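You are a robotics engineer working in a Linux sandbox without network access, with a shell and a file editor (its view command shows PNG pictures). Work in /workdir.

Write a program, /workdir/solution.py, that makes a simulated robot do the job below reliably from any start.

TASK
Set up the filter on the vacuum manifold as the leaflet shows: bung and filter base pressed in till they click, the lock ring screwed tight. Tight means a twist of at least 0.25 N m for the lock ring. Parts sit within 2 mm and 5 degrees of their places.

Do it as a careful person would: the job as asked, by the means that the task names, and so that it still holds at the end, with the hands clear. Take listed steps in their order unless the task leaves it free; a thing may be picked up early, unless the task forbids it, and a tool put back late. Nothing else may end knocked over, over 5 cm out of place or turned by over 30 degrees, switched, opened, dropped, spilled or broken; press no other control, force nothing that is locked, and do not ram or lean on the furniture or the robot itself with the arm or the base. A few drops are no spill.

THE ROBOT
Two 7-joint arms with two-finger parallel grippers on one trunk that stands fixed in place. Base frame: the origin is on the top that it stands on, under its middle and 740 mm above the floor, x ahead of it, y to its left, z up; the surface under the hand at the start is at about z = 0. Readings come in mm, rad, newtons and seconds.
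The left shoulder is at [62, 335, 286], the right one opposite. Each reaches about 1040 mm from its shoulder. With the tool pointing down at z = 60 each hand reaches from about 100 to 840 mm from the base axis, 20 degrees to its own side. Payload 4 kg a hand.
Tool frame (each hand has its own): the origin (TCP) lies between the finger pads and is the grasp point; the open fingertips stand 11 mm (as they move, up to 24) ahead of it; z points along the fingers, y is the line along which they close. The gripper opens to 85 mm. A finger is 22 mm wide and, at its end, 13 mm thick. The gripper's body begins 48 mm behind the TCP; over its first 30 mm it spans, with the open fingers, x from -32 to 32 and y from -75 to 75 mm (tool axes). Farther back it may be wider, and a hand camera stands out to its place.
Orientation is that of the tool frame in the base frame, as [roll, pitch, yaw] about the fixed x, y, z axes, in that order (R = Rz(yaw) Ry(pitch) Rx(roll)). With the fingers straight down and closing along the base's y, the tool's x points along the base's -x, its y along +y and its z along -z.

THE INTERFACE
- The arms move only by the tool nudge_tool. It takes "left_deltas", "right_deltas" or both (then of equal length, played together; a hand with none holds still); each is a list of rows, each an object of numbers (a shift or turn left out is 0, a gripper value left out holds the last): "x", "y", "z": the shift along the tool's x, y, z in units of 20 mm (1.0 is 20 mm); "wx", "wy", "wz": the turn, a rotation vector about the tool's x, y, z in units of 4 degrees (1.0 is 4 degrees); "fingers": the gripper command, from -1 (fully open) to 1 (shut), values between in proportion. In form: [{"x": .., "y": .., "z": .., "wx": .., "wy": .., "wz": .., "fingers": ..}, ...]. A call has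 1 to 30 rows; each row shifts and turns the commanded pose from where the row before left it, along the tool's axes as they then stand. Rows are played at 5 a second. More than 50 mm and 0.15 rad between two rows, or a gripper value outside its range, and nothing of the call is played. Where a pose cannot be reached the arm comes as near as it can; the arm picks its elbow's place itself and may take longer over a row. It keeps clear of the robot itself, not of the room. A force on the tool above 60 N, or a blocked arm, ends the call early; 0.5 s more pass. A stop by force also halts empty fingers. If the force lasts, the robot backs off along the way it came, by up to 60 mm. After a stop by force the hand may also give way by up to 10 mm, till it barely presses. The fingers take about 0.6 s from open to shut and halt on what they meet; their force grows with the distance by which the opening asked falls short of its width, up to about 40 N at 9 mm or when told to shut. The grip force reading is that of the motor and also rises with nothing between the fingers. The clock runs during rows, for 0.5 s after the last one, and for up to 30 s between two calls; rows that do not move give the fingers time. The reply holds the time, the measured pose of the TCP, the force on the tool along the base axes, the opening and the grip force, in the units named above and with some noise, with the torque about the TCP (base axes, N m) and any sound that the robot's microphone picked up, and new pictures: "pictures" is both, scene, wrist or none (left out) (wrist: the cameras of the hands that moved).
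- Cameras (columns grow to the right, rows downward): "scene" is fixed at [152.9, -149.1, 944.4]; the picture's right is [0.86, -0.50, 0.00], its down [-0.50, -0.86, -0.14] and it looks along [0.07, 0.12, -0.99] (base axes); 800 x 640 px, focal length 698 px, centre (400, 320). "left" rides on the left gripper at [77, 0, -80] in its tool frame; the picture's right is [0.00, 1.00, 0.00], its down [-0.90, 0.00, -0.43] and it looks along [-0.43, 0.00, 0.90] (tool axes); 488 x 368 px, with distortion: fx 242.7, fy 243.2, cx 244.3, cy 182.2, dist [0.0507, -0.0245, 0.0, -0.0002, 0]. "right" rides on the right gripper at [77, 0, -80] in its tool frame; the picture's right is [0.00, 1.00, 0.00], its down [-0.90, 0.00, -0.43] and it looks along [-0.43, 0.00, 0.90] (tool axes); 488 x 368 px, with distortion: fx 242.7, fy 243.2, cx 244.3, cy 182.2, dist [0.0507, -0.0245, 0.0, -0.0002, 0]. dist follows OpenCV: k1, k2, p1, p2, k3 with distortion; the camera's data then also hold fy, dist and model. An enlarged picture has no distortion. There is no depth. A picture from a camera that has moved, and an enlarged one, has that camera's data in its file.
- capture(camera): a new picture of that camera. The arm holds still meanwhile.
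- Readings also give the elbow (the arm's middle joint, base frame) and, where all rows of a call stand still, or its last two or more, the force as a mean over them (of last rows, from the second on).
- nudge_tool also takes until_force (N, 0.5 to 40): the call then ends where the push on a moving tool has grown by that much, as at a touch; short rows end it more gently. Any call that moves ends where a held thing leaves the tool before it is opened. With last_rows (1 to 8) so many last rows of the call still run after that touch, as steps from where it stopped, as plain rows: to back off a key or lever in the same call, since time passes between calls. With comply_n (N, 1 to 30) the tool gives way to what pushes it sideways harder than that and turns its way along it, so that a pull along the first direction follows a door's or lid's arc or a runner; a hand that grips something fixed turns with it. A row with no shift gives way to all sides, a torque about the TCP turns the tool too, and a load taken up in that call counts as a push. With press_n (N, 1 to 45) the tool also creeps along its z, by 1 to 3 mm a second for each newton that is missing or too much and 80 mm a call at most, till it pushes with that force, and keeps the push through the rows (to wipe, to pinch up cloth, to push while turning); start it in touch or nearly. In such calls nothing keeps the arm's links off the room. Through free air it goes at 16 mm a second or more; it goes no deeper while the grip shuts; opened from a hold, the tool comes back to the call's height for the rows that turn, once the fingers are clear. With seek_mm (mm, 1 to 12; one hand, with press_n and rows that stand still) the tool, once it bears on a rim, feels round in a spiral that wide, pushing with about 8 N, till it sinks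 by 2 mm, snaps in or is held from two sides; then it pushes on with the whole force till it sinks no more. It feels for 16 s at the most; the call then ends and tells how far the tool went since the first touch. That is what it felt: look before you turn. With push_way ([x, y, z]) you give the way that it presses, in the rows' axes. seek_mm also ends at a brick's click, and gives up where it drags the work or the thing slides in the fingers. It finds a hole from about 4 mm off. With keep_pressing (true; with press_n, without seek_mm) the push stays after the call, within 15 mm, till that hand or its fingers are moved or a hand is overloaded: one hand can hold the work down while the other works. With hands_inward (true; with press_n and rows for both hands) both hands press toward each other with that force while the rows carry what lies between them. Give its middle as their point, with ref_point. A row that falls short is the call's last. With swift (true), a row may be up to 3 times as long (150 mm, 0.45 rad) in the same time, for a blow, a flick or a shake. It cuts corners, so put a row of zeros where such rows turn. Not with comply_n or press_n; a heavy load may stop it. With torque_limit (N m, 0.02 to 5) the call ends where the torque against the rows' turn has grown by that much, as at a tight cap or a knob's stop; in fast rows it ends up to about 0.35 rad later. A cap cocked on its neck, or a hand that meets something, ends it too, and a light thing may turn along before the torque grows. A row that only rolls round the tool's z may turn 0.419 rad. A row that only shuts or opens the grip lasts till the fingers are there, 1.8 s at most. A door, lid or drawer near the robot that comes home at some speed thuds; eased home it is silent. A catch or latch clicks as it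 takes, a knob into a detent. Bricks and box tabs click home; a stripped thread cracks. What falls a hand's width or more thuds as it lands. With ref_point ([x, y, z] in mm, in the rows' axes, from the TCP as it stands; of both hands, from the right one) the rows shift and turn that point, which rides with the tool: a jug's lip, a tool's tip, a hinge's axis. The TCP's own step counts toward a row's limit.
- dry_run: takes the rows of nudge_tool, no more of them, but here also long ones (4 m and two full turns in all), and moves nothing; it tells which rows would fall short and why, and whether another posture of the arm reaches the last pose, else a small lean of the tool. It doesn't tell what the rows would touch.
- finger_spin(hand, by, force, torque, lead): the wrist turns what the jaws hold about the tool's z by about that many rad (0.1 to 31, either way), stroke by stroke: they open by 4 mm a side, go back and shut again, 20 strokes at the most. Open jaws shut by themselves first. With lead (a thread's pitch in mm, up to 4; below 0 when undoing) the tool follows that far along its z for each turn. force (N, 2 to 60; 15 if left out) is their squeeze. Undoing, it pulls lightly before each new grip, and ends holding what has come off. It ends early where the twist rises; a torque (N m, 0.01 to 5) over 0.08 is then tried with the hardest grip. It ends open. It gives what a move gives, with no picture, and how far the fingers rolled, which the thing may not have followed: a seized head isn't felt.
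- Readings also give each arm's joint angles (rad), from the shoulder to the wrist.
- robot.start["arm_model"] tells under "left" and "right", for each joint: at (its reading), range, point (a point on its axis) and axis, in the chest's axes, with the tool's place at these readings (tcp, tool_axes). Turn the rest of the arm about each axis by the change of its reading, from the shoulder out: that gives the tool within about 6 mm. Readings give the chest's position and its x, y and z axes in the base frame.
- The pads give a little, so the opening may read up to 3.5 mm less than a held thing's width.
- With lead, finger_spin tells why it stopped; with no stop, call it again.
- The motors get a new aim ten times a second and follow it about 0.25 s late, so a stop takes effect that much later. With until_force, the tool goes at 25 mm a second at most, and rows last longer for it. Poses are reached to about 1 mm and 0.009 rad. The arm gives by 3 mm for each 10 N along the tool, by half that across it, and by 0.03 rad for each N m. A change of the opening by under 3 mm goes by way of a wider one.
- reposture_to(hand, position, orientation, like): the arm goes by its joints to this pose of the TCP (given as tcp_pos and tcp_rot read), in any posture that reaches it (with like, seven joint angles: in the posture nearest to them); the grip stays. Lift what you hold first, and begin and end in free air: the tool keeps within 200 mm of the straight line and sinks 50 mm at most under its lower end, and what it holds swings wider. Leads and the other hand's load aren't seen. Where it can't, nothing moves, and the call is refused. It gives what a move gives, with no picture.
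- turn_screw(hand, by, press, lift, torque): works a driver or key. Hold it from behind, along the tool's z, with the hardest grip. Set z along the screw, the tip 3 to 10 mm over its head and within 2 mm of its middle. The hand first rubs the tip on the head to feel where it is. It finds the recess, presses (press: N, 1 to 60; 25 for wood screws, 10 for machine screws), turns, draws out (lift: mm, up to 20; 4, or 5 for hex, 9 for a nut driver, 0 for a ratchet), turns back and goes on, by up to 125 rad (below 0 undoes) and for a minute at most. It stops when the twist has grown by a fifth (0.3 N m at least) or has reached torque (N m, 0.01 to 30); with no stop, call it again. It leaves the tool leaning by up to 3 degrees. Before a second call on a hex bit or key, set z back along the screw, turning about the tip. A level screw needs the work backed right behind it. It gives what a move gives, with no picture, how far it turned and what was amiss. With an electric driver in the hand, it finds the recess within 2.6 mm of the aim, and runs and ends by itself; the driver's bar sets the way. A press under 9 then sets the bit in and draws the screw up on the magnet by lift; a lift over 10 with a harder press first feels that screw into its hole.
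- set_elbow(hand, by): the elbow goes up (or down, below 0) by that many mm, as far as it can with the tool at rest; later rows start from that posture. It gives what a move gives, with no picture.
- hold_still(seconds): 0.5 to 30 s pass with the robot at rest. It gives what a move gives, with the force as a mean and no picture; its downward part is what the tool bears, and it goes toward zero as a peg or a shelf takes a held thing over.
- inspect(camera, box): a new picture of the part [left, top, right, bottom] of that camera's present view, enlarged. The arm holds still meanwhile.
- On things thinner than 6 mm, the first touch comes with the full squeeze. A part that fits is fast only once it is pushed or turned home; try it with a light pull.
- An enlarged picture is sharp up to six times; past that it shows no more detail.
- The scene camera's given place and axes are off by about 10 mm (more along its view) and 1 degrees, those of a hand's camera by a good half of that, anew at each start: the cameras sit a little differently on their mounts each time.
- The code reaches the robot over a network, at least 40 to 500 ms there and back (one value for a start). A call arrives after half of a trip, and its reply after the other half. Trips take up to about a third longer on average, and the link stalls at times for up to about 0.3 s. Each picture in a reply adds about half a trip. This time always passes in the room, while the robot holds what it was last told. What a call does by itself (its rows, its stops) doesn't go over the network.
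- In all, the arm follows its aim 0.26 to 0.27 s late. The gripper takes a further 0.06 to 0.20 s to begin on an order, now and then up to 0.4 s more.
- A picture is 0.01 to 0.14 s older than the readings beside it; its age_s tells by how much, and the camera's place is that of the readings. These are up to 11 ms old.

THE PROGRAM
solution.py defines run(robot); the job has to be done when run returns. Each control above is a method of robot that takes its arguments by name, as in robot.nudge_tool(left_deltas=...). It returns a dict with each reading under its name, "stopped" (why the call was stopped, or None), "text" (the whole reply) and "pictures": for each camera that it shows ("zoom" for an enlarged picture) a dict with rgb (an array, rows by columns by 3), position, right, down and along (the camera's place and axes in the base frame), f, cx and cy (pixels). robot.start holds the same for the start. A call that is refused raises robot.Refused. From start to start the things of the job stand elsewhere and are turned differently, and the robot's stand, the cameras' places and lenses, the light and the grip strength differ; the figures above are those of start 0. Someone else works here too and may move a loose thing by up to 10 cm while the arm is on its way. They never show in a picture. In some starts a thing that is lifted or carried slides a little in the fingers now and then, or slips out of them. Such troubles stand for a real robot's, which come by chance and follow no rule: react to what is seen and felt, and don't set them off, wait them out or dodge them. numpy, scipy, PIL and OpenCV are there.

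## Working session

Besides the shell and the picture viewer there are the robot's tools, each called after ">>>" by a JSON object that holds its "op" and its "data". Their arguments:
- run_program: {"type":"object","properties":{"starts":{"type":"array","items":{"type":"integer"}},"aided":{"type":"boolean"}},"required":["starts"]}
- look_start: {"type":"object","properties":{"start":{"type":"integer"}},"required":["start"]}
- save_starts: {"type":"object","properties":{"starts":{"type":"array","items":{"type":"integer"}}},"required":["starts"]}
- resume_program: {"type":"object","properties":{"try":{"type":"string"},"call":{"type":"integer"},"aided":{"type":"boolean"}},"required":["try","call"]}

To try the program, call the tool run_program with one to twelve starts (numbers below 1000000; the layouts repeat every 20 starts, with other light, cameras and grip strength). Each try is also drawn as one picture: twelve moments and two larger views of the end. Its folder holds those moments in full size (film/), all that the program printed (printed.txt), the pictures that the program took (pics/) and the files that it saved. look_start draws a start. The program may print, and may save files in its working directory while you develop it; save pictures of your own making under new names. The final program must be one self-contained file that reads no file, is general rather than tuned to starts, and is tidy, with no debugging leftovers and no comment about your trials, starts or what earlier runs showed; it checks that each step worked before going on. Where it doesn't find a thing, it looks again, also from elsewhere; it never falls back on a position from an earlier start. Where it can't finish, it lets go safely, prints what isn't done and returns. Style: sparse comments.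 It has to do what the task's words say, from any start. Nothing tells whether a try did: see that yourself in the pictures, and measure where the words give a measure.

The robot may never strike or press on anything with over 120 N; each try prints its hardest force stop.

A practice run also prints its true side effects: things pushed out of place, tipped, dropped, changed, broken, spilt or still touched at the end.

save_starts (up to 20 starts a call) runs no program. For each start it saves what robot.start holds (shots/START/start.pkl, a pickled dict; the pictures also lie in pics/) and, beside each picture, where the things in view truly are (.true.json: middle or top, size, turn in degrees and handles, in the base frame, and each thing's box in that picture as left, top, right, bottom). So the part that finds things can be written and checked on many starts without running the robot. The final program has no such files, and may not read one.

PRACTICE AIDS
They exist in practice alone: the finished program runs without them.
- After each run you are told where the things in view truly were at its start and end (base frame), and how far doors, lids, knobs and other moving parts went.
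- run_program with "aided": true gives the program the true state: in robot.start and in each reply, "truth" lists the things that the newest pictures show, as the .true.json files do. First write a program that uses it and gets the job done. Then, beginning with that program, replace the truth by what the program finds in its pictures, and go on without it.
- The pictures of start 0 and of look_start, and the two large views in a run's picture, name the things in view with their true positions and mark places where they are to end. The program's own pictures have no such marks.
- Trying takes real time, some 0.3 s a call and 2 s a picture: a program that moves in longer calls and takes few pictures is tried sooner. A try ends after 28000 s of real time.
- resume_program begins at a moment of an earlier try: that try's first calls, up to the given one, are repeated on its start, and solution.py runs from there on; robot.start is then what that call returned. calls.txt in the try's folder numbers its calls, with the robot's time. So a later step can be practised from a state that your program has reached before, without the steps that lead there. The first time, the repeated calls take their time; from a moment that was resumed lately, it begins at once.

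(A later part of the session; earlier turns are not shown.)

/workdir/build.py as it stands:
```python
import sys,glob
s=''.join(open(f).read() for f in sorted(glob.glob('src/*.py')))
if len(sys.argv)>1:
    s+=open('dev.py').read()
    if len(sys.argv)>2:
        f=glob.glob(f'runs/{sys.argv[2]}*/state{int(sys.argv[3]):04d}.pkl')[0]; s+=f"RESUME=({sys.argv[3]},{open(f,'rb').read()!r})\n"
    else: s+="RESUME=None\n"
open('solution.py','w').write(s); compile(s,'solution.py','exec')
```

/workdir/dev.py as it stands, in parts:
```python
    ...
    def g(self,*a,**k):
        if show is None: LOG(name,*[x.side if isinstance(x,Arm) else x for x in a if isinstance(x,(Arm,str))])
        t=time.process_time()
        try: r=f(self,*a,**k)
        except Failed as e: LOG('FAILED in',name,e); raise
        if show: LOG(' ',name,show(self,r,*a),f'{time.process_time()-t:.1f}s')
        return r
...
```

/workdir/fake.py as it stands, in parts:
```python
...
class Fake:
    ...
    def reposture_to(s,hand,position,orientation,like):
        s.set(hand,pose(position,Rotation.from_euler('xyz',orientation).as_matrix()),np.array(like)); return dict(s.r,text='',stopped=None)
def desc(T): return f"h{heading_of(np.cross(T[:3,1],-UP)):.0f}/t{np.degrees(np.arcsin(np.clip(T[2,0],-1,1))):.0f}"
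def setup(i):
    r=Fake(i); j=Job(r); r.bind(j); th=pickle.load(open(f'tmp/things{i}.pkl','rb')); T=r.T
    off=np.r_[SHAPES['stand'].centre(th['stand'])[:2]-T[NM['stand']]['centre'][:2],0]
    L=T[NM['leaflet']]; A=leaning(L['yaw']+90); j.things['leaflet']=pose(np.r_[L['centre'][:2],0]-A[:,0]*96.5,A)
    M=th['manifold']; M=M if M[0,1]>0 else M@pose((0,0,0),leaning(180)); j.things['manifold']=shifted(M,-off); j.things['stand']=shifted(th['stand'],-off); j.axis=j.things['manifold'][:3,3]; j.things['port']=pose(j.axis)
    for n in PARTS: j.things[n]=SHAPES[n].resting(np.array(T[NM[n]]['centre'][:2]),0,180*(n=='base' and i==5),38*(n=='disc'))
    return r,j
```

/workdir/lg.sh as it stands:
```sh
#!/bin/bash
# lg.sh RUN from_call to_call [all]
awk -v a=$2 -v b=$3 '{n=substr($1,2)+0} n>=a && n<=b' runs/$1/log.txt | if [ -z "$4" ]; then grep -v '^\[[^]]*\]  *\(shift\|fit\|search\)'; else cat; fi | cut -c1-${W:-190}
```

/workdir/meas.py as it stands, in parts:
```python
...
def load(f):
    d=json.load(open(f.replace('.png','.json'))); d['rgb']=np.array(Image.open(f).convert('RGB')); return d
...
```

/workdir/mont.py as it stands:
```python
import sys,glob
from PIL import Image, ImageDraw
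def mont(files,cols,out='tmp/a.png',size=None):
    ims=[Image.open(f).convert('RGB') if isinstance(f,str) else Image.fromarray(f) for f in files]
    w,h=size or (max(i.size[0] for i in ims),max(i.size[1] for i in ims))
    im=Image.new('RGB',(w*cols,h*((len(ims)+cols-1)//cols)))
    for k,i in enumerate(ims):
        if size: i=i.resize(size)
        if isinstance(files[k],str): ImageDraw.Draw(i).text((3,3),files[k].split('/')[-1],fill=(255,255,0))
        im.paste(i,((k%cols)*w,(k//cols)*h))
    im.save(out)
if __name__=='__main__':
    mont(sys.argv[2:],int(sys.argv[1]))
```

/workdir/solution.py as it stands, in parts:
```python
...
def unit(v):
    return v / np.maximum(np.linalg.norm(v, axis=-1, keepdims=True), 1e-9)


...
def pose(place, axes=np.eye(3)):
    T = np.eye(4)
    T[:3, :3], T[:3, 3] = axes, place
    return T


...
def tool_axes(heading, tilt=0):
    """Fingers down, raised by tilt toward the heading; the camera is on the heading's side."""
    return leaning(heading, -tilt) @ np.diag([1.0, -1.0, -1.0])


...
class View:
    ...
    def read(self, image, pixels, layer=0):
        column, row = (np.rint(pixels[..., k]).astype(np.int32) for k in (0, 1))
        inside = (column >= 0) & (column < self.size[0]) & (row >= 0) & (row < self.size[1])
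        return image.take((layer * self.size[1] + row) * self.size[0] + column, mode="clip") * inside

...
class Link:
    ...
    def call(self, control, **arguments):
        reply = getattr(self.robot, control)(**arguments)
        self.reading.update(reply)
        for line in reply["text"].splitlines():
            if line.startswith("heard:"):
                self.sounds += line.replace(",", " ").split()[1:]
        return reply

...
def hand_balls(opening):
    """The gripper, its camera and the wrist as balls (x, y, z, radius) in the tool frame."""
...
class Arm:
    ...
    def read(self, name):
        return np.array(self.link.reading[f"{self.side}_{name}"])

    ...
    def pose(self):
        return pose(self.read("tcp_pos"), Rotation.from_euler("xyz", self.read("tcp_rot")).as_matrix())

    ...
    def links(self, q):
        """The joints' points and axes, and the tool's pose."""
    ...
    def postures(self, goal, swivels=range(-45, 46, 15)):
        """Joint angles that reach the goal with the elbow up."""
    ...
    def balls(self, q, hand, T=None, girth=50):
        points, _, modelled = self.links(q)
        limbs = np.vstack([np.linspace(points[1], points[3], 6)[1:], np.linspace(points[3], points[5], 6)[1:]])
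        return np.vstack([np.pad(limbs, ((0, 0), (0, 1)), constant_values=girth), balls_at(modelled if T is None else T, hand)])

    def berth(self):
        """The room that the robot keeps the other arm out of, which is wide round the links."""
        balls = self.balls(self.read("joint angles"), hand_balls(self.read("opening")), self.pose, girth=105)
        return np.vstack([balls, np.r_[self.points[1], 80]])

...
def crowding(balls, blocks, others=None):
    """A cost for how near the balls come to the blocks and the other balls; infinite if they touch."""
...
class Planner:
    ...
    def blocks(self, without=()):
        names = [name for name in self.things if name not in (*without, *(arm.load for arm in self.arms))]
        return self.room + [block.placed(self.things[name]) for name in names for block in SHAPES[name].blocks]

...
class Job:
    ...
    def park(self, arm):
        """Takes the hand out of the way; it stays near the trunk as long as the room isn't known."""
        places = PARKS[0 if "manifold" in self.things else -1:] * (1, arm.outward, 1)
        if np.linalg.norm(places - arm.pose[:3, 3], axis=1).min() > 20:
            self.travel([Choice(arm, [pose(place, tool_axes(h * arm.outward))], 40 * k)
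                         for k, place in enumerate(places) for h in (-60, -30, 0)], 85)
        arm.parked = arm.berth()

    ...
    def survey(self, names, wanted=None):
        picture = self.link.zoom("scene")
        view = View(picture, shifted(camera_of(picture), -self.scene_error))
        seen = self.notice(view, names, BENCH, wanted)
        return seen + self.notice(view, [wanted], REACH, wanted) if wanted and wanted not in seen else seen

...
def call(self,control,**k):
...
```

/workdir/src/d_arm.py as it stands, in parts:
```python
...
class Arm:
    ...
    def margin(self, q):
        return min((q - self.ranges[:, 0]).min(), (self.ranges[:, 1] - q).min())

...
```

View /workdir/runs/039_start54/film.png

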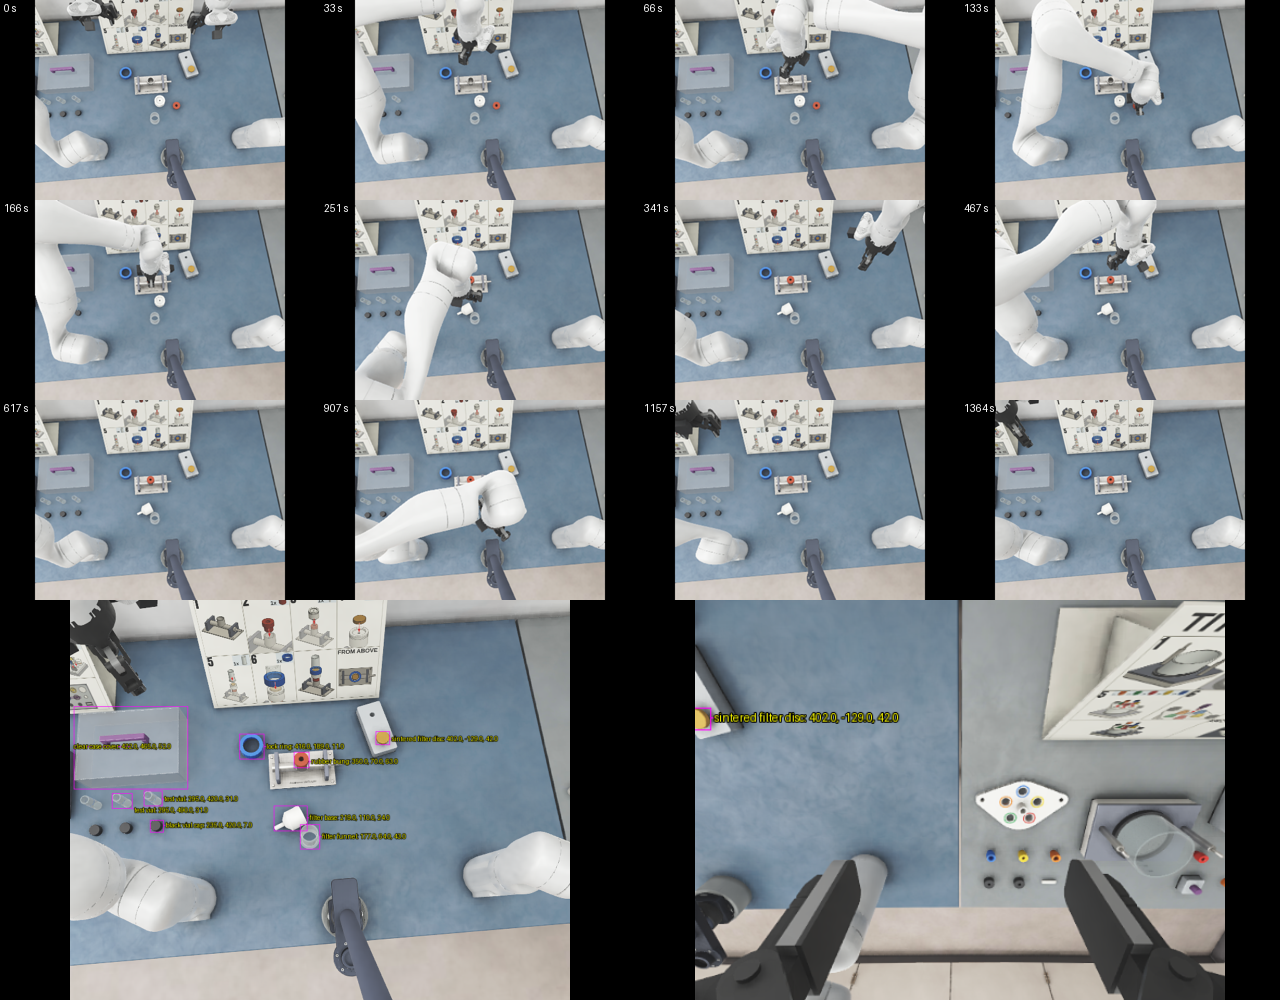

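```bash
cd /workdir && ls runs/039_start54/pics | sed -n 30,60p | tr '\n' ' '; W=200 ./lg.sh 039_start54 66 74 all; python3 - <<'E'
from mont import mont
import glob
d='runs/039_start54/'
calls=[int(l.split()[0]) for l in open(d+'calls.txt') if 'inspect' in l]; g=sorted(glob.glob(f'{d}/pics/*_zoom.png'),key=lambda x:int(x.split('/')[-1].split('_')[0]))
f=lambda n:g[calls.index(n)-len(calls)]
mont([f(67),f(69),f(74),d+'v0074_notice.jpg'],4,size=(480,400))
E
```

```text
033_zoom.png 036_zoom.json 036_zoom.png 039_zoom.json 039_zoom.png 041_zoom.json 041_zoom.png 044_zoom.json 044_zoom.png 047_zoom.json 047_zoom.png 049_zoom.json 049_zoom.png 062_zoom.json 062_zoom.png 084_zoom.json 084_zoom.png 087_zoom.json 087_zoom.png 089_zoom.json 089_zoom.png 093_zoom.json 093_zoom.png 096_zoom.json 096_zoom.png 099_zoom.json 099_zoom.png 102_zoom.json 102_zoom.png 105_zoom.json 105_zoom.png [67 198s cpu79]    fit base 0.79 [251.21  35.78  36.  ] moved [-1.55  2.95  0.  ] tilt 0.0 
[67 198s cpu80]    search base 0.79 [251.22  35.8   36.  ] tilt 0 1.0s 
[67 198s cpu82]    search base 0.23 [ 393.82 -123.31   66.  ] tilt 180 0.6s 
[67 198s cpu82]    fit disc 0.77 [ 402.63 -128.35   42.  ] moved [-3.31 -1.31 -0.  ] tilt 0.0 
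[67 198s cpu82]    fit funnel 0.65 [176.93  63.7   42.5 ] moved [-2.16  3.89  0.  ] tilt 0.0 
[67 198s cpu82]   noticed ['base', 'disc', 'funnel']
[67 198s cpu84]   plan right [251.  36. 120.] h15 t0 way [120] from q [ 0.41  0.47 -0.99  1.67  0.42  1.23 -1.23] 1.9s
[69 205s cpu84] FAILED in take the base isn't where it seemed to be
[69 205s cpu84] === step; stack ['bung'] ['snap']
[69 205s cpu85]   plan right [ 400. -540.  410.] h0 t0 way [410, 410, 410] from q [ 0.53  0.65 -0.83  1.87  0.61  0.9  -1.41] 1.1s
[72 215s cpu86]    fit stand 0.81 [ 439.6  -118.03   -0.  ] moved [ 0. -0. -0.] tilt 0.0 
[72 215s cpu88]    search base 0.44 [179.99  60.32  36.  ] tilt 180 2.0s 
[72 215s cpu89]    search base 0.26 [321.72  13.27  42.  ] tilt 180 1.0s 
[72 215s cpu90]    search base 0.39 [ 382.83 -116.74   66.  ] tilt 0 1.0s 
[72 215s cpu91]    search base 0.21 [333.4   68.22  90.  ] tilt 0 0.9s 
[72 215s cpu105]    search base 0.57 [219.27 106.55  23.45] tilt 90 13.6s 
[72 215s cpu107]    search base 0.29 [391.09  30.16  29.45] tilt 90 2.0s 
[72 215s cpu109]    search base 0.29 [ 408.88 -124.5    53.45] tilt 90 1.8s 
[72 215s cpu111]    search base 0.26 [346.81  47.97  77.45] tilt 90 1.3s 
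[72 215s cpu112]    search base 0.27 [338.85  86.89 101.45] tilt 90 1.3s 
[72 215s cpu112]    fit disc 0.74 [ 405.95 -127.04   42.  ] moved [3.32 1.31 0.  ] tilt 0.0 
[72 215s cpu112]    fit funnel 0.63 [179.16  59.94  42.5 ] moved [ 2.23 -3.76 -0.  ] tilt 0.0 
[72 215s cpu112]    fit ring 0.80 [414.62 190.1   10.5 ] moved [-0.    0.01 -0.  ] tilt 0.0 
[72 215s cpu112]   noticed ['stand', 'base', 'disc', 'funnel', 'ring']
[72 215s cpu112] take base
[72 215s cpu113] FAILED in plan there is no free way for the hand
[72 215s cpu116]   plan left [219. 107. 250.] h-15 t0 way [410, 410, 250] from q [-0.84  0.23 -0.39  1.28  0.09  1.65  0.46] 3.2s
[74 250s cpu116]    fit base 0.50 [218.87 108.74  23.45] moved [-0.4  2.2  0. ] tilt 90.0 
[74 250s cpu117]    search base 0.45 [154.31  58.65  36.  ] tilt 180 1.1s 
[74 250s cpu118]    search base 0.24 [327.4   39.24  42.  ] tilt 180 0.9s 
[74 250s cpu123]    search base 0.50 [218.83 108.77  23.45] tilt 90 3.1s 
[74 250s cpu125]    search base 0.36 [338.74  91.27  77.45] tilt 90 1.1s 
[74 250s cpu126]    search base 0.36 [338.08  88.79 101.45] tilt 90 1.0s 
[74 250s cpu126]    fit funnel 0.63 [177.36  63.24  42.5 ] moved [-1.8  3.3  0. ] tilt 0.0 
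[74 250s cpu126]   noticed ['base', 'funnel']
[74 250s cpu127] FAILED in plan there is no free way for the hand
[74 250s cpu127]   plan left [400. 540. 410.] h0 t0 way [410] from q [-0.86 -0.37 -1.39  2.04 -0.39  1.2  -0.1 ] 0.9s
```

View /workdir/tmp/a.png

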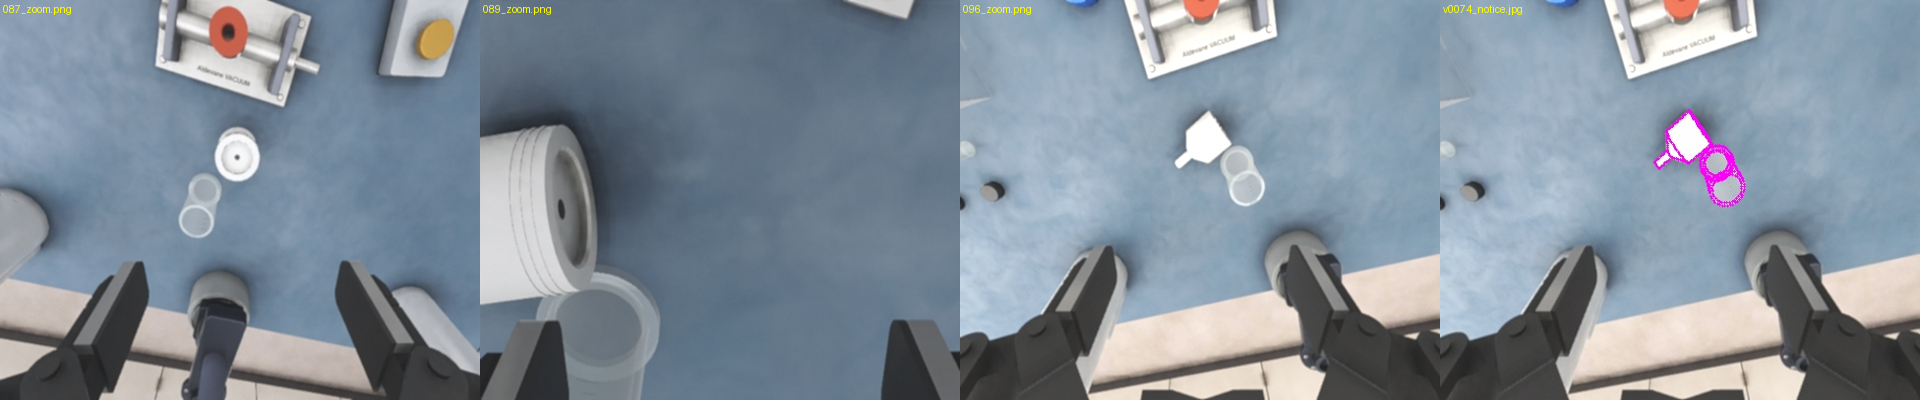

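```bash
cd /workdir && grep -h -B1 REFUSED runs/039_start65/log.txt runs/039_start52/log.txt | cut -c1-330 | awk 'NR<=14 || NR>46'; W=150 ./lg.sh 039_start65 28 260 | grep -v "fingers\|stopped in\|REFUSED\|noticed" | awk '!/way \[[0-9]+, .J/' | head -60
```

```text
[101 318s cpu115]   plan left [299.  77. 192.] h-75 t-30 way [260, 'J', 192] from q [-0.95  0.87 -0.    2.38  1.92 -1.    0.13] 2.3s
[103 323s cpu115] REFUSED reposture_to it found no way there; nothing moved
[103 323s cpu117]   plan left [299.  77. 192.] h-75 t-30 way [260, 'J', 192] from q [-0.93  0.31  0.02  2.3   2.18 -1.32 -0.49] 2.0s
[105 326s cpu117] REFUSED reposture_to it found no way there; nothing moved
[105 326s cpu119]   plan left [299.  77. 192.] h-75 t-30 way [340, 'J', 192] from q [-0.92  0.31  0.02  2.3   2.18 -1.32 -0.5 ] 2.0s
[107 330s cpu119] REFUSED reposture_to it found no way there; nothing moved
[107 330s cpu121]   plan left [295.  77. 192.] h-105 t-30 way [340, 'J', 192] from q [-0.92  0.12  0.03  2.17  2.22 -1.5  -0.76] 2.0s
[109 334s cpu121] REFUSED reposture_to it found no way there; nothing moved
--
[110 334s cpu140]   plan left [380. 292. 159.] h-90 t-30 way [340, 'J', 159] from q [-0.92  0.12  0.03  2.17  2.22 -1.5  -0.76] 2.9s
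[112 356s cpu140] REFUSED reposture_to it found no way there; nothing moved
[112 356s cpu143]   plan left [456. 173. 159.] h-120 t-30 way [340, 'J', 159] from q [-0.92  0.12  0.03  2.17  2.22 -1.5  -0.76] 3.0s
[114 360s cpu143] REFUSED reposture_to it found no way there; nothing moved
[114 360s cpu146]   plan left [380. 292. 159.] h-90 t-30 way [340, 'J', 159] from q [-0.92  0.12  0.03  2.17  2.22 -1.5  -0.76] 2.9s
[196 654s cpu265] REFUSED reposture_to it found no way there; nothing moved
[196 654s cpu269]   plan left [460. 172. 158.] h-90 t-29 way [339, 'J', 158] from q [-0.92  0.12  0.02  2.18  2.21 -1.49 -0.75] 3.7s
[198 659s cpu269] REFUSED reposture_to it found no way there; nothing moved
[198 659s cpu272]   plan left [380. 292. 158.] h-90 t-29 way [339, 'J', 158] from q [-0.92  0.12  0.02  2.18  2.21 -1.49 -0.75] 3.8s
[200 665s cpu272] REFUSED reposture_to it found no way there; nothing moved
[200 665s cpu276]   plan left [380. 292. 158.] h-90 t-29 way [339, 'J', 158] from q [-0.92  0.12  0.02  2.18  2.21 -1.49 -0.75] 3.7s
[202 670s cpu276] REFUSED reposture_to it found no way there; nothing moved
--
[226 769s cpu305]   plan left [302.  79. 191.] h-45 t-29 way [340, 'J', 191] from q [-0.97  0.89 -0.02  2.39  1.93 -0.99  0.14] 1.4s
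[228 773s cpu305] REFUSED reposture_to it found no way there; nothing moved
[228 773s cpu307]   plan left [302.  90. 191.] h45 t-29 way [341, 'J', 191] from q [-0.95  0.12  0.01  2.18  2.23 -1.51 -0.74] 1.7s
[230 776s cpu307] REFUSED reposture_to it found no way there; nothing moved
[230 776s cpu308]   plan left [302.  90. 191.] h45 t-29 way [341, 'J', 191] from q [-0.95  0.12  0.01  2.18  2.23 -1.51 -0.74] 1.5s
[232 780s cpu308] REFUSED reposture_to it found no way there; nothing moved
[232 780s cpu310]   plan left [302.  90. 191.] h45 t-29 way [341, 'J', 191] from q [-0.95  0.12  0.01  2.18  2.23 -1.51 -0.74] 1.6s
[234 783s cpu310] REFUSED reposture_to it found no way there; nothing moved
--
[235 783s cpu322]   plan left [456. 173. 159.] h-120 t-30 way [341, 'J', 159] from q [-0.95  0.12  0.01  2.18  2.23 -1.51 -0.74] 2.7s
[237 798s cpu322] REFUSED reposture_to it found no way there; nothing moved
[237 798s cpu325]   plan left [456. 173. 159.] h-120 t-30 way [341, 'J', 159] from q [-0.95  0.12  0.01  2.18  2.23 -1.51 -0.74] 3.0s
[239 802s cpu325] REFUSED reposture_to it found no way there; nothing moved
[239 802s cpu328]   plan left [456. 173. 159.] h-120 t-30 way [341, 'J', 159] from q [-0.95  0.12  0.01  2.18  2.23 -1.51 -0.74] 2.9s
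[241 807s cpu328] REFUSED reposture_to it found no way there; nothing moved
[241 807s cpu330]   plan left [454. 176. 159.] h-150 t-30 way [341, 'J', 159] from q [-0.95  0.12  0.01  2.18  2.23 -1.51 -0.74] 2.1s
[243 810s cpu330] REFUSED reposture_to it found no way there; nothing moved
--
[268 896s cpu348]   plan left [292.  80. 190.] h-135 t-30 way [260, 'J', 190] from q [-0.98  0.88 -0.04  2.38  1.93 -0.96  0.11] 3.4s
[270 901s cpu348] REFUSED reposture_to it found no way there; nothing moved
[270 901s cpu350]   plan left [292.  80. 190.] h-135 t-30 way [260, 'J', 190] from q [-0.96  0.31 -0.02  2.3   2.19 -1.3  -0.51] 2.8s
[272 906s cpu350] REFUSED reposture_to it found no way there; nothing moved
[272 906s cpu353]   plan left [292.  80. 190.] h-135 t-30 way [340, 'J', 190] from q [-0.96  0.31 -0.02  2.3   2.19 -1.31 -0.51] 2.7s
[274 911s cpu353] REFUSED reposture_to it found no way there; nothing moved
--
[188 459s cpu161]   plan right [352. -30. 287.] h0 t-25 way [287, 'J', 287] from q [-2.   -0.88 -1.96  2.04 -0.68  1.3   0.72] 1.8s
[190 464s cpu161] REFUSED reposture_to it found no way there; nothing moved
[190 464s cpu162]   plan right [352. -30. 287.] h0 t-25 way [287, 'J', 287] from q [-1.8  -0.56 -1.69  1.76 -0.37  1.74  0.49] 1.3s
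[192 466s cpu162] REFUSED reposture_to it found no way there; nothing moved
[192 466s cpu164]   plan right [352. -30. 287.] h0 t-25 way [288, 'J', 287] from q [-1.8  -0.56 -1.68  1.75 -0.36  1.74  0.49] 1.4s
[194 469s cpu164] REFUSED reposture_to it found no way there; nothing moved
[194 469s cpu165]   plan right [352. -30. 287.] h0 t-25 way [288, 'J', 287] from q [-1.8  -0.56 -1.68  1.75 -0.36  1.74  0.49] 1.4s
[196 472s cpu165] REFUSED reposture_to it found no way there; nothing moved
[28 93s cpu38]   adjust_cameras [297.04  84.73  66.  ] miss [0.1  0.08 0.18 0.13 0.21 0.07 0.05 0.04 0.11 0.13 0.03] [-0.79  3.27 -8.49] [0.45 0.24 0.
[28 93s cpu38]   plan right [351. 112. 236.] h141 t0 way [236] from q [ 0.78  0.6  -0.4   1.68  0.27  0.92  1.18] 0.3s
[30 97s cpu40]   adjust_cameras [297.03  84.73  66.  ] miss [0.09 0.08 0.19 0.13 0.21 0.07 0.1  0.07 0.08 0.11 0.03 0.05] [-0.8   3.26 -8.51] [0.44 0.
[30 97s cpu40] === step; stack [] []
[30 97s cpu41]   plan right [ 350. -240.  410.] h60 t0 way [410] from q [ 0.75  0.61 -0.42  1.29  0.24  1.29  1.29] 0.7s
[32 104s cpu55] take bung
[32 104s cpu59]   plan left [424. 284.  78.] h-135 t0 way [407, 407, 78] from q [ 0.06  0.24  0.84  1.33 -0.18  1.65  0.75] 3.9s
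[32 104s cpu60]   plan left [424. 284. 250.] h-135 t0 way [250] from q [ 0.06  0.24  0.84  1.33 -0.18  1.65  0.75] 1.0s
[34 129s cpu63]   plan left [424. 283.  78.] h-135 t0 way [78] from q [ 0.39  0.2   0.31  1.83 -0.07  1.12  2.31] 1.2s
[43 147s cpu64] put_on left
[43 147s cpu65]   plan left [297.  85. 154.] h-135 t0 way [154, 154, 154] from q [ 0.32  0.46  0.26  2.07 -0.19  0.63  2.42] 1.6s
[46 154s cpu66]   gauge bung foot [-0.05  0.   42.9 ] -> [-0.37  0.03 42.9 ] turned 0.3
[62 183s cpu66]   sink push 10.1 at [296.8  84.8  91. ] over 4.6 F [0.07 0.8  9.73] foot-axis [-0.    0.19 48.09] 0.1s
[62 183s cpu66] let_go left
[65 188s cpu66] === step; stack ['bung'] ['snap']
[65 188s cpu67]   plan left [400. 540. 410.] h-60 t0 way [410] from q [ 0.92  0.33  0.15  2.11 -0.08  0.71  1.63] 0.9s
[67 194s cpu72] take base
[67 194s cpu74]   plan right [297. -61. 120.] h150 t-30 way [120] from q [ 0.23 -0.02 -0.05  1.57 -0.01  1.6   0.76] 1.6s
[67 194s cpu75]   plan right [304. -65. 250.] h150 t0 way [250] from q [ 0.23 -0.02 -0.05  1.57 -0.01  1.6   0.76] 0.8s
[69 206s cpu80]   plan right [295. -61. 120.] h150 t-30 way [120] from q [ 0.51  0.21 -0.38  1.83  0.08  1.12  1.71] 0.8s
[78 229s cpu81] put_down right
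[79 229s cpu84]   gauge base foot [-23.1   -0.   -24.03] -> [-22.9    0.12 -24.67] turned 0.0
[79 229s cpu100]   plan right [382. 297. 121.] h120 t60 way [231, 231, 121] from q [1.39 0.55 0.15 2.13 0.69 0.71 0.77] 3.3s
[82 262s cpu100]   sink push 2.4 at [379.7 298.1  32.4] over 7.2 F [0.6 0.8 1.6] foot-axis [ 99.28 185.15  24.61] 0.0s
[82 262s cpu100] let_go right
[85 267s cpu100] === step; stack ['bung'] ['snap']
[85 267s cpu101]   plan right [ 350. -240.  410.] h60 t0 way [410, 410, 410] from q [ 0.51  1.18 -0.44  1.21 -0.91  0.86  2.09] 1.1s
[88 276s cpu107] take base
[88 276s cpu109]   plan left [379. 304. 250.] h-60 t0 way [250] from q [ 0.08  0.26  0.88  1.31 -0.2   1.67  1.81] 1.5s
[101 318s cpu113] put_on left
[109 334s cpu121] FAILED in put_on the arm can't change its posture
[109 334s cpu121] === step; stack ['bung'] ['snap']
[109 334s cpu121] put_down left
[110 334s cpu124]   gauge base foot [27.37 -0.   63.36] -> [27.11 -0.07 63.62] turned 0.2
[122 388s cpu150]   sink push 1.6 at [365.2 330.2  32.8] over 7.1 F [0.2 0.3 0.9] foot-axis [102.87 186.26  24.32] 0.0s
[122 388s cpu150] let_go left
[129 413s cpu177] take base
[129 413s cpu179]   plan left [380. 302. 250.] h-60 t0 way [250] from q [-0.54  0.21  0.03  1.29 -0.01  1.64  0.57] 1.3s
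[142 475s cpu183] put_on left
[150 493s cpu193] FAILED in put_on the arm can't change its posture
[150 493s cpu193] === step; stack ['bung'] ['snap']
[150 493s cpu193] put_down left
[151 493s cpu195]   gauge base foot [28.81 -0.   63.12] -> [29.13  0.04 62.61] turned 0.1
[165 550s cpu221]   sink push 3.5 at [362.9 328.3  30.2] over 6.7 F [-0.24  0.44  2.68] foot-axis [100.5  184.14  24.11] 0.0s
[165 550s cpu221] let_go left
[172 571s cpu229] take base
[172 571s cpu231]   plan left [380. 302. 250.] h-60 t0 way [250] from q [-0.53  0.21  0.04  1.3  -0.01  1.64  0.56] 1.4s
[185 614s cpu235] put_on left
[193 633s cpu246] FAILED in put_on the arm can't change its posture
[193 633s cpu246] === step; stack ['bung'] ['snap']
[193 633s cpu246] put_down left
[194 633s cpu248]   gauge base foot [27.17 -0.   62.76] -> [26.92  0.02 63.33] turned 0.2
[206 689s cpu276]   sink push 1.6 at [364.3 332.2  31.6] over 6.3 F [-0.6  0.8  0.8] foot-axis [101.73 188.47  23.51] 0.0s
[206 689s cpu276] let_go left
[213 712s cpu299] take base
[213 712s cpu300]   plan left [376. 303. 250.] h-60 t0 way [250] from q [-0.57  0.21 -0.02  1.29  0.    1.64  0.56] 0.8s
[226 769s cpu304] put_on left
[234 783s cpu310] FAILED in put_on the arm can't change its posture
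[234 783s cpu310] === step; stack ['bung'] ['snap']
[234 783s cpu310] put_down left
```

```bash
cd /workdir && cat > x3.py <<'E'
def run(robot):
    j=Job(robot); rng=np.random.default_rng(1); out=[]
    j.survey(["leaflet","manifold"])
    for a in j.arms: j.park(a)
    arm=j.arms[0]
    while len(out)<170:
        q=arm.read('joint angles'); A=arm.pose
        G=pose((rng.uniform(220,430),rng.uniform(-50,330),rng.uniform(330,380)),tool_axes(rng.uniform(-180,180),rng.choice([0,0,0,-30,-25,45,60])))
        ps=arm.postures(G)
        if not ps: continue
        ps.sort(key=lambda p: np.linalg.norm(p-q)); p=ps[min(int(rng.exponential(4)),len(ps)-1)]
        tr=np.linspace(q,p,30); P=np.array([arm.links(x)[2][:3,3] for x in tr]); d=unit(P[-1]-P[0]); s=np.clip((P-P[0])@d,0,np.linalg.norm(P[-1]-P[0]))
        dev=np.linalg.norm(P-P[0]-s[:,None]*d,axis=1).max(); sink=min(P[0,2],P[-1,2])-P[:,2].min()
        if dev>330 or sink>110: continue
        if crowding(np.vstack([arm.balls(x,hand_balls(85)) for x in tr]),j.planner.blocks(),arm.other.berth())==np.inf: continue
        t=j.link.reading['time']
        try:
            r=arm.link.call("reposture_to",hand=arm.side,position=G[:3,3].tolist(),like=p.tolist(),orientation=Rotation.from_matrix(G[:3,:3]).as_euler("xyz").tolist()); ok=1; txt=str(r['stopped'])
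        except robot.Refused as e: ok=0; txt=str(e)[:60]
        out.append((ok,dev,sink,q,p,arm.read('joint angles'),txt,j.link.reading['time']-t))
    import pickle; pickle.dump(out,open('out.pkl','wb'))
E
python3 build.py && python3 - <<'E'
s=open('/workdir/solution.py').read()+open('/workdir/x3.py').read(); open('/workdir/solution.py','w').write(s)
E
W=170 ./lg.sh 039_start52 170 225 | grep -v "fingers\|stopped in\|REFUSED" | head -40
```

```text
[170 410s cpu137]   sink push 5.6 at [350.4 -30.8 211.8] over 1.3 F [-0.6   0.77  4.9 ] foot-axis [ -0.14  -0.01 125.81] 0.0s
[170 410s cpu137] let_go left
[173 414s cpu138]   plan left [389. -53. 256.] h-30 t0 way [256] from q [ 0.89  0.41  0.    1.51  0.    1.22 -0.36] 1.1s
[175 417s cpu139]   sits funnel True [-0.16 -0.24 -0.13] tilt 0.1 1.7s
[175 417s cpu139] === step; stack ['bung', 'base', 'disc', 'funnel'] ['snap', 'snap', 'pop']
[175 417s cpu140]   plan left [400. 540. 410.] h0 t0 way [410] from q [ 0.87  0.5   0.01  1.36 -0.    1.28 -0.34] 1.0s
[177 424s cpu142]   noticed ['stand', 'ring']
[177 424s cpu142] take ring
[177 424s cpu153]   plan right [ 276. -202.   69.] h15 t-25 way [69] from q [-1.3   0.39 -1.16  1.27  0.35  1.7   0.21] 11.1s
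[177 424s cpu154]   plan right [ 275. -202.  250.] h15 t0 way [250] from q [-1.3   0.39 -1.16  1.27  0.35  1.7   0.21] 1.3s
[179 442s cpu156]   noticed ['ring']
[179 442s cpu159]   plan right [ 274. -203.   69.] h15 t-25 way [69] from q [-1.25 -0.51 -1.19  2.1  -0.49  1.28  0.52] 2.5s
[188 459s cpu159] put_on right
[188 459s cpu161]   plan right [352. -30. 287.] h0 t-25 way [287, 'J', 287] from q [-2.   -0.88 -1.96  2.04 -0.68  1.3   0.72] 1.8s
[190 464s cpu162]   plan right [352. -30. 287.] h0 t-25 way [287, 'J', 287] from q [-1.8  -0.56 -1.69  1.76 -0.37  1.74  0.49] 1.3s
[192 466s cpu164]   plan right [352. -30. 287.] h0 t-25 way [288, 'J', 287] from q [-1.8  -0.56 -1.68  1.75 -0.36  1.74  0.49] 1.4s
[194 469s cpu165]   plan right [352. -30. 287.] h0 t-25 way [288, 'J', 287] from q [-1.8  -0.56 -1.68  1.75 -0.36  1.74  0.49] 1.4s
[196 472s cpu165] FAILED in put_on the arm can't change its posture
[196 472s cpu165] === step; stack ['bung', 'base', 'disc', 'funnel'] ['snap', 'snap', 'pop']
[196 472s cpu165] put_down right
[197 472s cpu166]   gauge ring foot [13.78  0.   33.97] -> [13.01 -0.05 34.78] turned 0.1
[197 472s cpu176]   plan right [ 342. -298.  127.] h45 t-25 way [127] from q [-1.8  -0.56 -1.68  1.75 -0.36  1.74  0.49] 3.5s
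[202 494s cpu176]   sink push 3.3 at [ 342.2 -297.2   38.8] over 7.8 F [-0.17  0.24  2.81] foot-axis [ -10.09 -269.25    1.8 ] 0.0s
[202 494s cpu176] let_go right
[205 498s cpu177]   plan right [ 400. -540.  410.] h0 t0 way [410] from q [-2.2  -0.85 -2.09  1.99 -0.47  1.05  1.15] 1.6s
[207 504s cpu179]   noticed ['stand', 'ring']
[207 504s cpu182]   plan left [389. -53. 256.] h-30 t0 way [256] from q [-0.08  0.23  0.63  1.29 -0.13  1.66  0.69] 2.8s
[209 514s cpu183]   sits funnel True [-0.21 -0.32 -0.25] tilt 0.3 3.3s
[209 514s cpu184]   plan left [400. 540. 410.] h0 t0 way [410] from q [ 0.87  0.51  0.02  1.35 -0.01  1.29 -0.33] 1.0s
[210 521s cpu184] take ring
[210 521s cpu187]   plan right [ 342. -296.   71.] h15 t0 way [71] from q [-2.9  -0.45 -1.74  1.27 -0.45  1.76  1.05] 3.7s
[210 521s cpu188]   plan right [ 342. -296.  250.] h15 t0 way [250] from q [-2.9  -0.45 -1.74  1.27 -0.45  1.76  1.05] 0.9s
[212 528s cpu190]   noticed ['stand', 'ring']
[212 528s cpu193]   plan right [ 340. -299.   69.] h15 t0 way [69] from q [-1.78 -0.43 -1.42  2.01 -0.46  1.23  0.8 ] 2.7s
[221 547s cpu193] put_on right
[221 547s cpu196]   plan right [350. -30. 286.] h30 t0 way [286, 'J', 286] from q [-2.24 -0.63 -1.93  2.31 -0.88  0.8   1.19] 2.4s
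```

>>> {"op": "run_program", "data": {"starts": [43], "aided": true}}

```text
start 43: the program ran to its end; ended at 1210 s after 173 calls; force stops 0; side effects: none; picture: runs/040_start43/film.png
truly, at the start (base frame, mm): sintered filter disc middle [314.0, -91.0, 42.0], turned -85.0 degrees; filter funnel middle [329.0, 183.0, 43.0], turned -1.0 degrees; rubber bung middle [278.0, 80.0, 15.0], turned 133.0 degrees; filter base middle [276.0, -209.0, 36.0], turned -103.0 degrees; lock ring middle [176.0, 92.0, 11.0], turned 127.0 degrees; filter leaflet middle [583.0, 88.0, 133.0], turned -92.0 degrees; filter parts stand middle [349.0, -88.0, 19.0], turned -85.0 degrees; clear case cover middle [422.0, 465.0, 52.0], turned -90.0 degrees; test vial middle [295.0, 420.0, 31.0], turned -90.0 degrees; black vial cap middle [235.0, 420.0, 7.0], turned -90.0 degrees
truly, at the end (base frame, mm): sintered filter disc middle [314.0, -91.0, 42.0], turned -85.0 degrees; filter funnel middle [329.0, 183.0, 43.0], turned -1.0 degrees; rubber bung middle [278.0, 80.0, 15.0], turned 133.0 degrees; filter base middle [276.0, -209.0, 36.0], turned -103.0 degrees; lock ring middle [176.0, 92.0, 11.0], turned 127.0 degrees; filter parts stand middle [349.0, -88.0, 19.0], turned -85.0 degrees; filter leaflet middle [583.0, 88.0, 133.0], turned -92.0 degrees
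```

```bash
cd /workdir && python3 build.py dev && python3 - <<'E'
import pickle,numpy as np
np.set_printoptions(precision=2,suppress=True,linewidth=200)
o=pickle.load(open('runs/040_start43/out.pkl','rb'))
print(sum(x[0] for x in o),len(o))
for x in o:
    if not x[0] and x[1]<230 and x[2]<60: print('REF',round(x[1]),round(x[2]),x[3],x[4],x[6])
print('refused dev/sink',[(round(x[1]),round(x[2])) for x in o if not x[0]])
print('accepted big',[(round(x[1]),round(x[2]),round(abs(x[4]-x[5]).max(),2),round(x[7])) for x in o if x[0] and (x[1]>180 or x[2]>40)])
print('like miss',np.percentile([abs(x[4]-x[5]).max() for x in o if x[0]],[50,90,97,100]),{x[6] for x in o})
E
```

```text
170 170
refused dev/sink []
accepted big [(314, 0, np.float64(0.01), 9), (320, 0, np.float64(0.0), 10), (59, 59, np.float64(0.01), 5), (263, 83, np.float64(0.08), 10), (71, 62, np.float64(0.02), 8), (293, 3, np.float64(0.05), 11), (87, 76, np.float64(0.13), 8), (115, 82, np.float64(0.06), 13), (66, 62, np.float64(0.1), 12), (61, 51, np.float64(0.04), 9), (316, 4, np.float64(0.08), 10), (329, 0, np.float64(0.04), 9), (153, 45, np.float64(0.06), 9), (84, 54, np.float64(0.03), 15), (64, 55, np.float64(0.0), 8), (94, 87, np.float64(0.04), 8), (115, 77, np.float64(0.01), 14), (65, 43, np.float64(0.04), 6), (300, 0, np.float64(0.02), 9), (303, 0, np.float64(0.18), 12), (57, 41, np.float64(0.06), 5), (42, 41, np.float64(0.07), 6), (310, 0, np.float64(0.06), 14), (107, 102, np.float64(0.04), 10), (275, 0, np.float64(0.06), 11)]
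like miss [0.05 0.11 0.15 0.18] {'None'}
```

```bash
cd /workdir && cat > t27.py <<'E'
from fake import *
r,j=setup(5)
def show(side,q,place,h,t):
    arm=j.arms[side=='right']; q=np.array(q); G=pose(place,tool_axes(h,t)); ps=arm.postures(G)
    ps.sort(key=lambda p: np.linalg.norm(p - q) / 2 + abs(p[2]) - 4 * min(arm.margin(p), 0.7))
    print(side,q,arm.links(q)[2][:3,3].round(),desc(arm.links(q)[2]),'->',place,h,t)
    for p in ps[:4]:
        tr=np.linspace(q,p,30); P=np.array([arm.links(x)[2][:3,3] for x in tr]); d=unit(P[-1]-P[0]); s=np.clip((P-P[0])@d,0,np.linalg.norm(P[-1]-P[0]))
        print('   ',p,'dev',round(np.linalg.norm(P-P[0]-s[:,None]*d,axis=1).max()),'sink',round(min(P[0,2],P[-1,2])-P[:,2].min()))
show('left',[-0.92,0.12,0.03,2.17,2.22,-1.5,-0.76],(299,77,340),-75,-30)
show('left',[-0.92,0.12,0.03,2.17,2.22,-1.5,-0.76],(302,90,340),45,-30)
show('left',[-0.92,0.12,0.03,2.17,2.22,-1.5,-0.76],(380,292,340),-90,-30)
show('right',[-1.8,-0.56,-1.69,1.76,-0.37,1.74,0.49],(352,-30,287),0,-25)
print(j.arms[0].ranges)
E
python3 t27.py; grep -h "'J'" runs/03[5-9]*/log.txt | wc -l; grep -h REFUSED runs/03[5-9]*/log.txt | cut -d']' -f2 | sort | uniq -c; W=170 ./lg.sh 039_start65 268 330 | grep -v "fingers\|stopped in" | head -30
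```

```text
left [-0.92  0.12  0.03  2.17  2.22 -1.5  -0.76] [366. 333. 340.] h-59/t60 -> (299, 77, 340) -75 -30
    [0.96 0.44 0.   1.31 0.18 1.88 0.36] dev 367 sink 24
    [1.26 0.46 0.48 1.32 0.05 1.86 0.54] dev 370 sink 19
    [ 0.68  0.49 -0.48  1.3   0.31  1.92  0.17] dev 366 sink 33
    [ 1.61  0.65  1.22  1.34  2.94 -1.89 -2.23] dev 60 sink 59
left [-0.92  0.12  0.03  2.17  2.22 -1.5  -0.76] [366. 333. 340.] h-59/t60 -> (302, 90, 340) 45 -30
    [ 0.36  0.18  0.01  1.69 -0.47  1.52 -1.05] dev 336 sink 56
    [ 0.36  0.18  0.01  1.69  2.67 -1.52  2.09] dev 15 sink 8
    [-0.33  0.28 -0.88  1.67 -0.3   1.43 -1.27] dev 324 sink 56
    [-0.54  0.44 -1.28  1.66 -0.11  1.38 -1.49] dev 315 sink 61
left [-0.92  0.12  0.03  2.17  2.22 -1.5  -0.76] [366. 333. 340.] h-59/t60 -> (380, 292, 340) -90 -30
    [0.54 0.17 0.01 1.69 0.44 1.56 0.96] dev 318 sink 8
    [1.26 0.22 0.9  1.72 0.32 1.49 1.15] dev 326 sink 9
    [ 0.54  0.17  0.01  1.69 -2.7  -1.56 -2.18] dev 520 sink 0
    [-0.15  0.28 -0.88  1.67  0.59  1.67  0.76] dev 310 sink 12
right [-1.8  -0.56 -1.69  1.76 -0.37  1.74  0.49] [ 271. -201.  286.] h15/t-25 -> (352, -30, 287) 0 -25
    [ 0.62  0.53  0.    1.29 -0.25  1.67 -0.59] dev 142 sink 0
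    [ 0.37  0.58 -0.43  1.28 -0.07  1.64 -0.77] dev 135 sink 0
    [ 0.19  0.66 -0.81  1.27  0.11  1.65 -0.95] dev 130 sink 0
    [ 0.87  0.55  0.44  1.31 -0.41  1.73 -0.43] dev 150 sink 0
[[-3.05  3.05]
 [-2.2   2.2 ]
 [-3.05  3.05]
 [ 0.03  2.53]
 [-3.05  3.05]
 [-2.04  2.04]
 [-3.05  3.05]]
96
     39  REFUSED reposture_to it found no way there; nothing moved
[268 896s cpu344] put_on left
[268 896s cpu348]   plan left [292.  80. 190.] h-135 t-30 way [260, 'J', 190] from q [-0.98  0.88 -0.04  2.38  1.93 -0.96  0.11] 3.4s
[270 901s cpu348] REFUSED reposture_to it found no way there; nothing moved
[270 901s cpu350]   plan left [292.  80. 190.] h-135 t-30 way [260, 'J', 190] from q [-0.96  0.31 -0.02  2.3   2.19 -1.3  -0.51] 2.8s
[272 906s cpu350] REFUSED reposture_to it found no way there; nothing moved
[272 906s cpu353]   plan left [292.  80. 190.] h-135 t-30 way [340, 'J', 190] from q [-0.96  0.31 -0.02  2.3   2.19 -1.31 -0.51] 2.7s
[274 911s cpu353] REFUSED reposture_to it found no way there; nothing moved
[274 911s cpu356]   plan left [290.  85. 190.] h-180 t-30 way [341, 341, 190] from q [-0.95  0.12 -0.01  2.17  2.23 -1.5  -0.77] 2.9s
[277 922s cpu359]   gauge base foot [28.04  0.   61.59] -> [27.78  0.04 62.43] turned 0.6
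[291 947s cpu359]   sink push 3.6 at [289.9  84.3 143.4] over 25.9 F [-0.49  1.68  2.57] foot-axis [-0.29 -0.6  75.41] 0.1s
[294 950s cpu360]   gauge base foot [27.78  0.04 62.43] -> [27.54  0.06 62.62] turned 0.2
[314 987s cpu360]    ! ['heard: pop']
[315 988s cpu360]   sink push 9.8 at [289.4  85.  122.3] over 4.7 F [-0.9   0.36  8.92] foot-axis [-0.42  0.22 54.27] 0.1s
[315 988s cpu360] let_go left
[318 994s cpu360] === step; stack ['bung', 'base'] ['snap', 'snap', 'pop']
[318 994s cpu361]   plan left [400. 540. 410.] h0 t0 way [410, 'J', 410] from q [-0.85 -0.73 -1.5   2.33  2.39 -0.56 -0.19] 1.4s
[322 1010s cpu363]   noticed ['stand', 'disc', 'funnel', 'ring']
[322 1010s cpu363] take disc
[322 1010s cpu365]   plan left [174. -28.  94.] h-30 t0 way [94] from q [-0.55  0.21  0.01  1.29 -0.    1.65  0.56] 2.5s
[322 1010s cpu366]   plan left [174. -28. 250.] h-30 t0 way [250] from q [-0.55  0.21  0.01  1.29 -0.    1.65  0.56] 1.0s
[324 1021s cpu367]   noticed ['stand', 'disc']
[324 1021s cpu368]   plan left [171. -27.  94.] h-45 t0 way [94] from q [ 0.56  0.37 -0.95  1.78  0.33  1.17 -1.09] 1.3s
```

```bash
cd /workdir && cat > x4.py <<'E'
def run(robot):
    np.set_printoptions(precision=2,suppress=True,linewidth=200)
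    import pickle
    st=dict(robot.start); print([k for k in st if 'right' in k], st['right_joint angles'], st['right_tcp_pos'], st['right_opening'])
    q0=np.array(st['right_joint angles']); p0,r0=st['right_tcp_pos'],st['right_tcp_rot']
    def go(pos,rot,like):
        try:
            r=robot.reposture_to(hand='right',position=list(map(float,pos)),orientation=list(map(float,rot)),**({} if like is None else {'like':list(map(float,like))})); return np.array(r['right_joint angles'])
        except robot.Refused as e: return str(e)[:30]
    eul=lambda h,t:Rotation.from_matrix(tool_axes(h,t)).as_euler('xyz')
    L=[0.62,0.53,0,1.29,-0.25,1.67,-0.59]
    for pos,h,t,like in [((352,-30,287),0,-25,L),((352,-30,287),0,-25,None),((352,-30,340),0,-25,L),((352,-30,400),0,-25,L),((352,-30,287),0,-10,L),((352,-30,287),0,0,L),((352,-30,287),90,-25,None),((352,-30,287),180,-25,None),((352,-200,287),0,-25,None),((300,-100,340),0,-25,L),((300,-100,340),0,-25,[0.4,0.2,0,1.6,-0.2,1.7,-0.3])]:
        r=go(pos,eul(h,t),like); print(pos,h,t,like is not None,r)
        if not isinstance(r,str):
            b=go(p0,r0,q0); print('   back',b)
            if isinstance(b,str): break
E
python3 build.py && python3 - <<'E'
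s=open('/workdir/solution.py').read()+open('/workdir/x4.py').read(); open('/workdir/solution.py','w').write(s)
import pickle,numpy as np
o=pickle.load(open('/workdir/runs/040_start43/out.pkl','rb')); print(np.max([abs(x[3]-x[4]) for x in o],axis=0))
E
sed -n 186,197p runs/039_start52/calls.txt
```

```text
[3.26932496 1.20018633 3.44028998 0.95004128 3.34455508 3.18158198
 4.94772315]
186 456.4 s nudge_tool
187 458.0 s nudge_tool
188 459.4 s nudge_tool
189 463.6 s nudge_tool
190 466.2 s nudge_tool
191 468.9 s nudge_tool
192 471.5 s nudge_tool
193 471.6 s inspect
194 484.6 s nudge_tool
195 489.2 s nudge_tool
196 491.4 s nudge_tool
197 492.8 s nudge_tool
```

>>> {"op": "resume_program", "data": {"try": "039_start52", "call": 189, "aided": true}}

```text
start 52: the program ran to its end; ended at 512 s after 16 calls; force stops 0; side effects: none; picture: runs/041_start52/film.png
truly, at the start (base frame, mm): sintered filter disc middle [391.0, -160.0, 42.0], turned -83.0 degrees; filter funnel middle [448.0, -32.0, 43.0], turned 25.0 degrees; rubber bung middle [408.0, 184.0, 15.0], turned -110.0 degrees; filter base middle [171.0, -47.0, 36.0], turned 72.0 degrees; lock ring middle [273.0, -203.0, 11.0], turned 168.0 degrees; filter parts stand middle [426.0, -156.0, 19.0], turned -83.0 degrees; filter leaflet middle [623.0, -71.0, 133.0], turned -90.0 degrees; test vial middle [295.0, 320.0, 31.0], turned -90.0 degrees; clear case cover middle [422.0, 365.0, 52.0], turned -90.0 degrees; black vial cap middle [235.0, 320.0, 7.0], turned -90.0 degrees; test vial middle [295.0, 390.0, 31.0], turned -90.0 degrees
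truly, at the end (base frame, mm): sintered filter disc middle [350.0, -30.0, 126.0], turned -63.0 degrees; filter funnel middle [351.0, -31.0, 169.0], turned 6.0 degrees; rubber bung middle [350.0, -30.0, 63.0], turned -125.0 degrees; filter base middle [350.0, -30.0, 90.0], turned 102.0 degrees; lock ring middle [690.0, -315.0, 11.0], turned -94.0 degrees; filter parts stand middle [426.0, -156.0, 19.0], turned -83.0 degrees; clear case cover middle [422.0, 365.0, 52.0], turned -90.0 degrees; kit leaflet middle [634.0, 640.0, 133.0], turned -90.0 degrees; filter leaflet middle [623.0, -70.0, 133.0], turned -90.0 degrees; test vial middle [295.0, 390.0, 31.0], turned -90.0 degrees
['right_tcp_pos', 'right_tcp_rot', 'right_force', 'right_mean force', 'right_moment', 'right_opening', 'right_grasp_force', 'right_joint angles', 'right_elbow', "right joints allow a turn about the tool's z of"] [-1.799, -0.56, -1.684, 1.759, -0.367, 1.733, 0.492] [273.2, -203.5, 286.0] 56.8
(352, -30, 287) 0 -25 True it found no way there; nothing
(352, -30, 287) 0 -25 False it found no way there; nothing
(352, -30, 340) 0 -25 True it found no way there; nothing
(352, -30, 400) 0 -25 True it found no way there; nothing
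(352, -30, 287) 0 -10 True it found no way there; nothing
(352, -30, 287) 0 0 True it found no way there; nothing
(352, -30, 287) 90 -25 False [-1.68 -0.72 -2.09  1.26 -0.23  1.68  1.1 ]
   back [-1.8  -0.57 -1.68  1.76 -0.37  1.74  0.5 ]
(352, -30, 287) 180 -25 False [ 0.06  0.59 -1.55  1.85  1.04  1.45  1.29]
   back [-0.15  0.46 -1.58  1.84  0.89  1.47  1.19]
(352, -200, 287) 0 -25 False [ 0.25  0.37 -0.07  1.57 -0.1   1.63 -0.3 ]
   back [-1.8  -0.57 -1.67  1.76 -0.37  1.74  0.5 ]
(300, -100, 340) 0 -25 True [ 0.4   0.32 -0.21  1.47 -0.18  1.72 -0.6 ]
   back [-1.79 -0.56 -1.67  1.76 -0.37  1.74  0.5 ]
(300, -100, 340) 0 -25 True [ 0.57  0.31  0.03  1.47 -0.23  1.74 -0.53]
   back [-1.79 -0.57 -1.67  1.76 -0.37  1.74  0.5 ]
```

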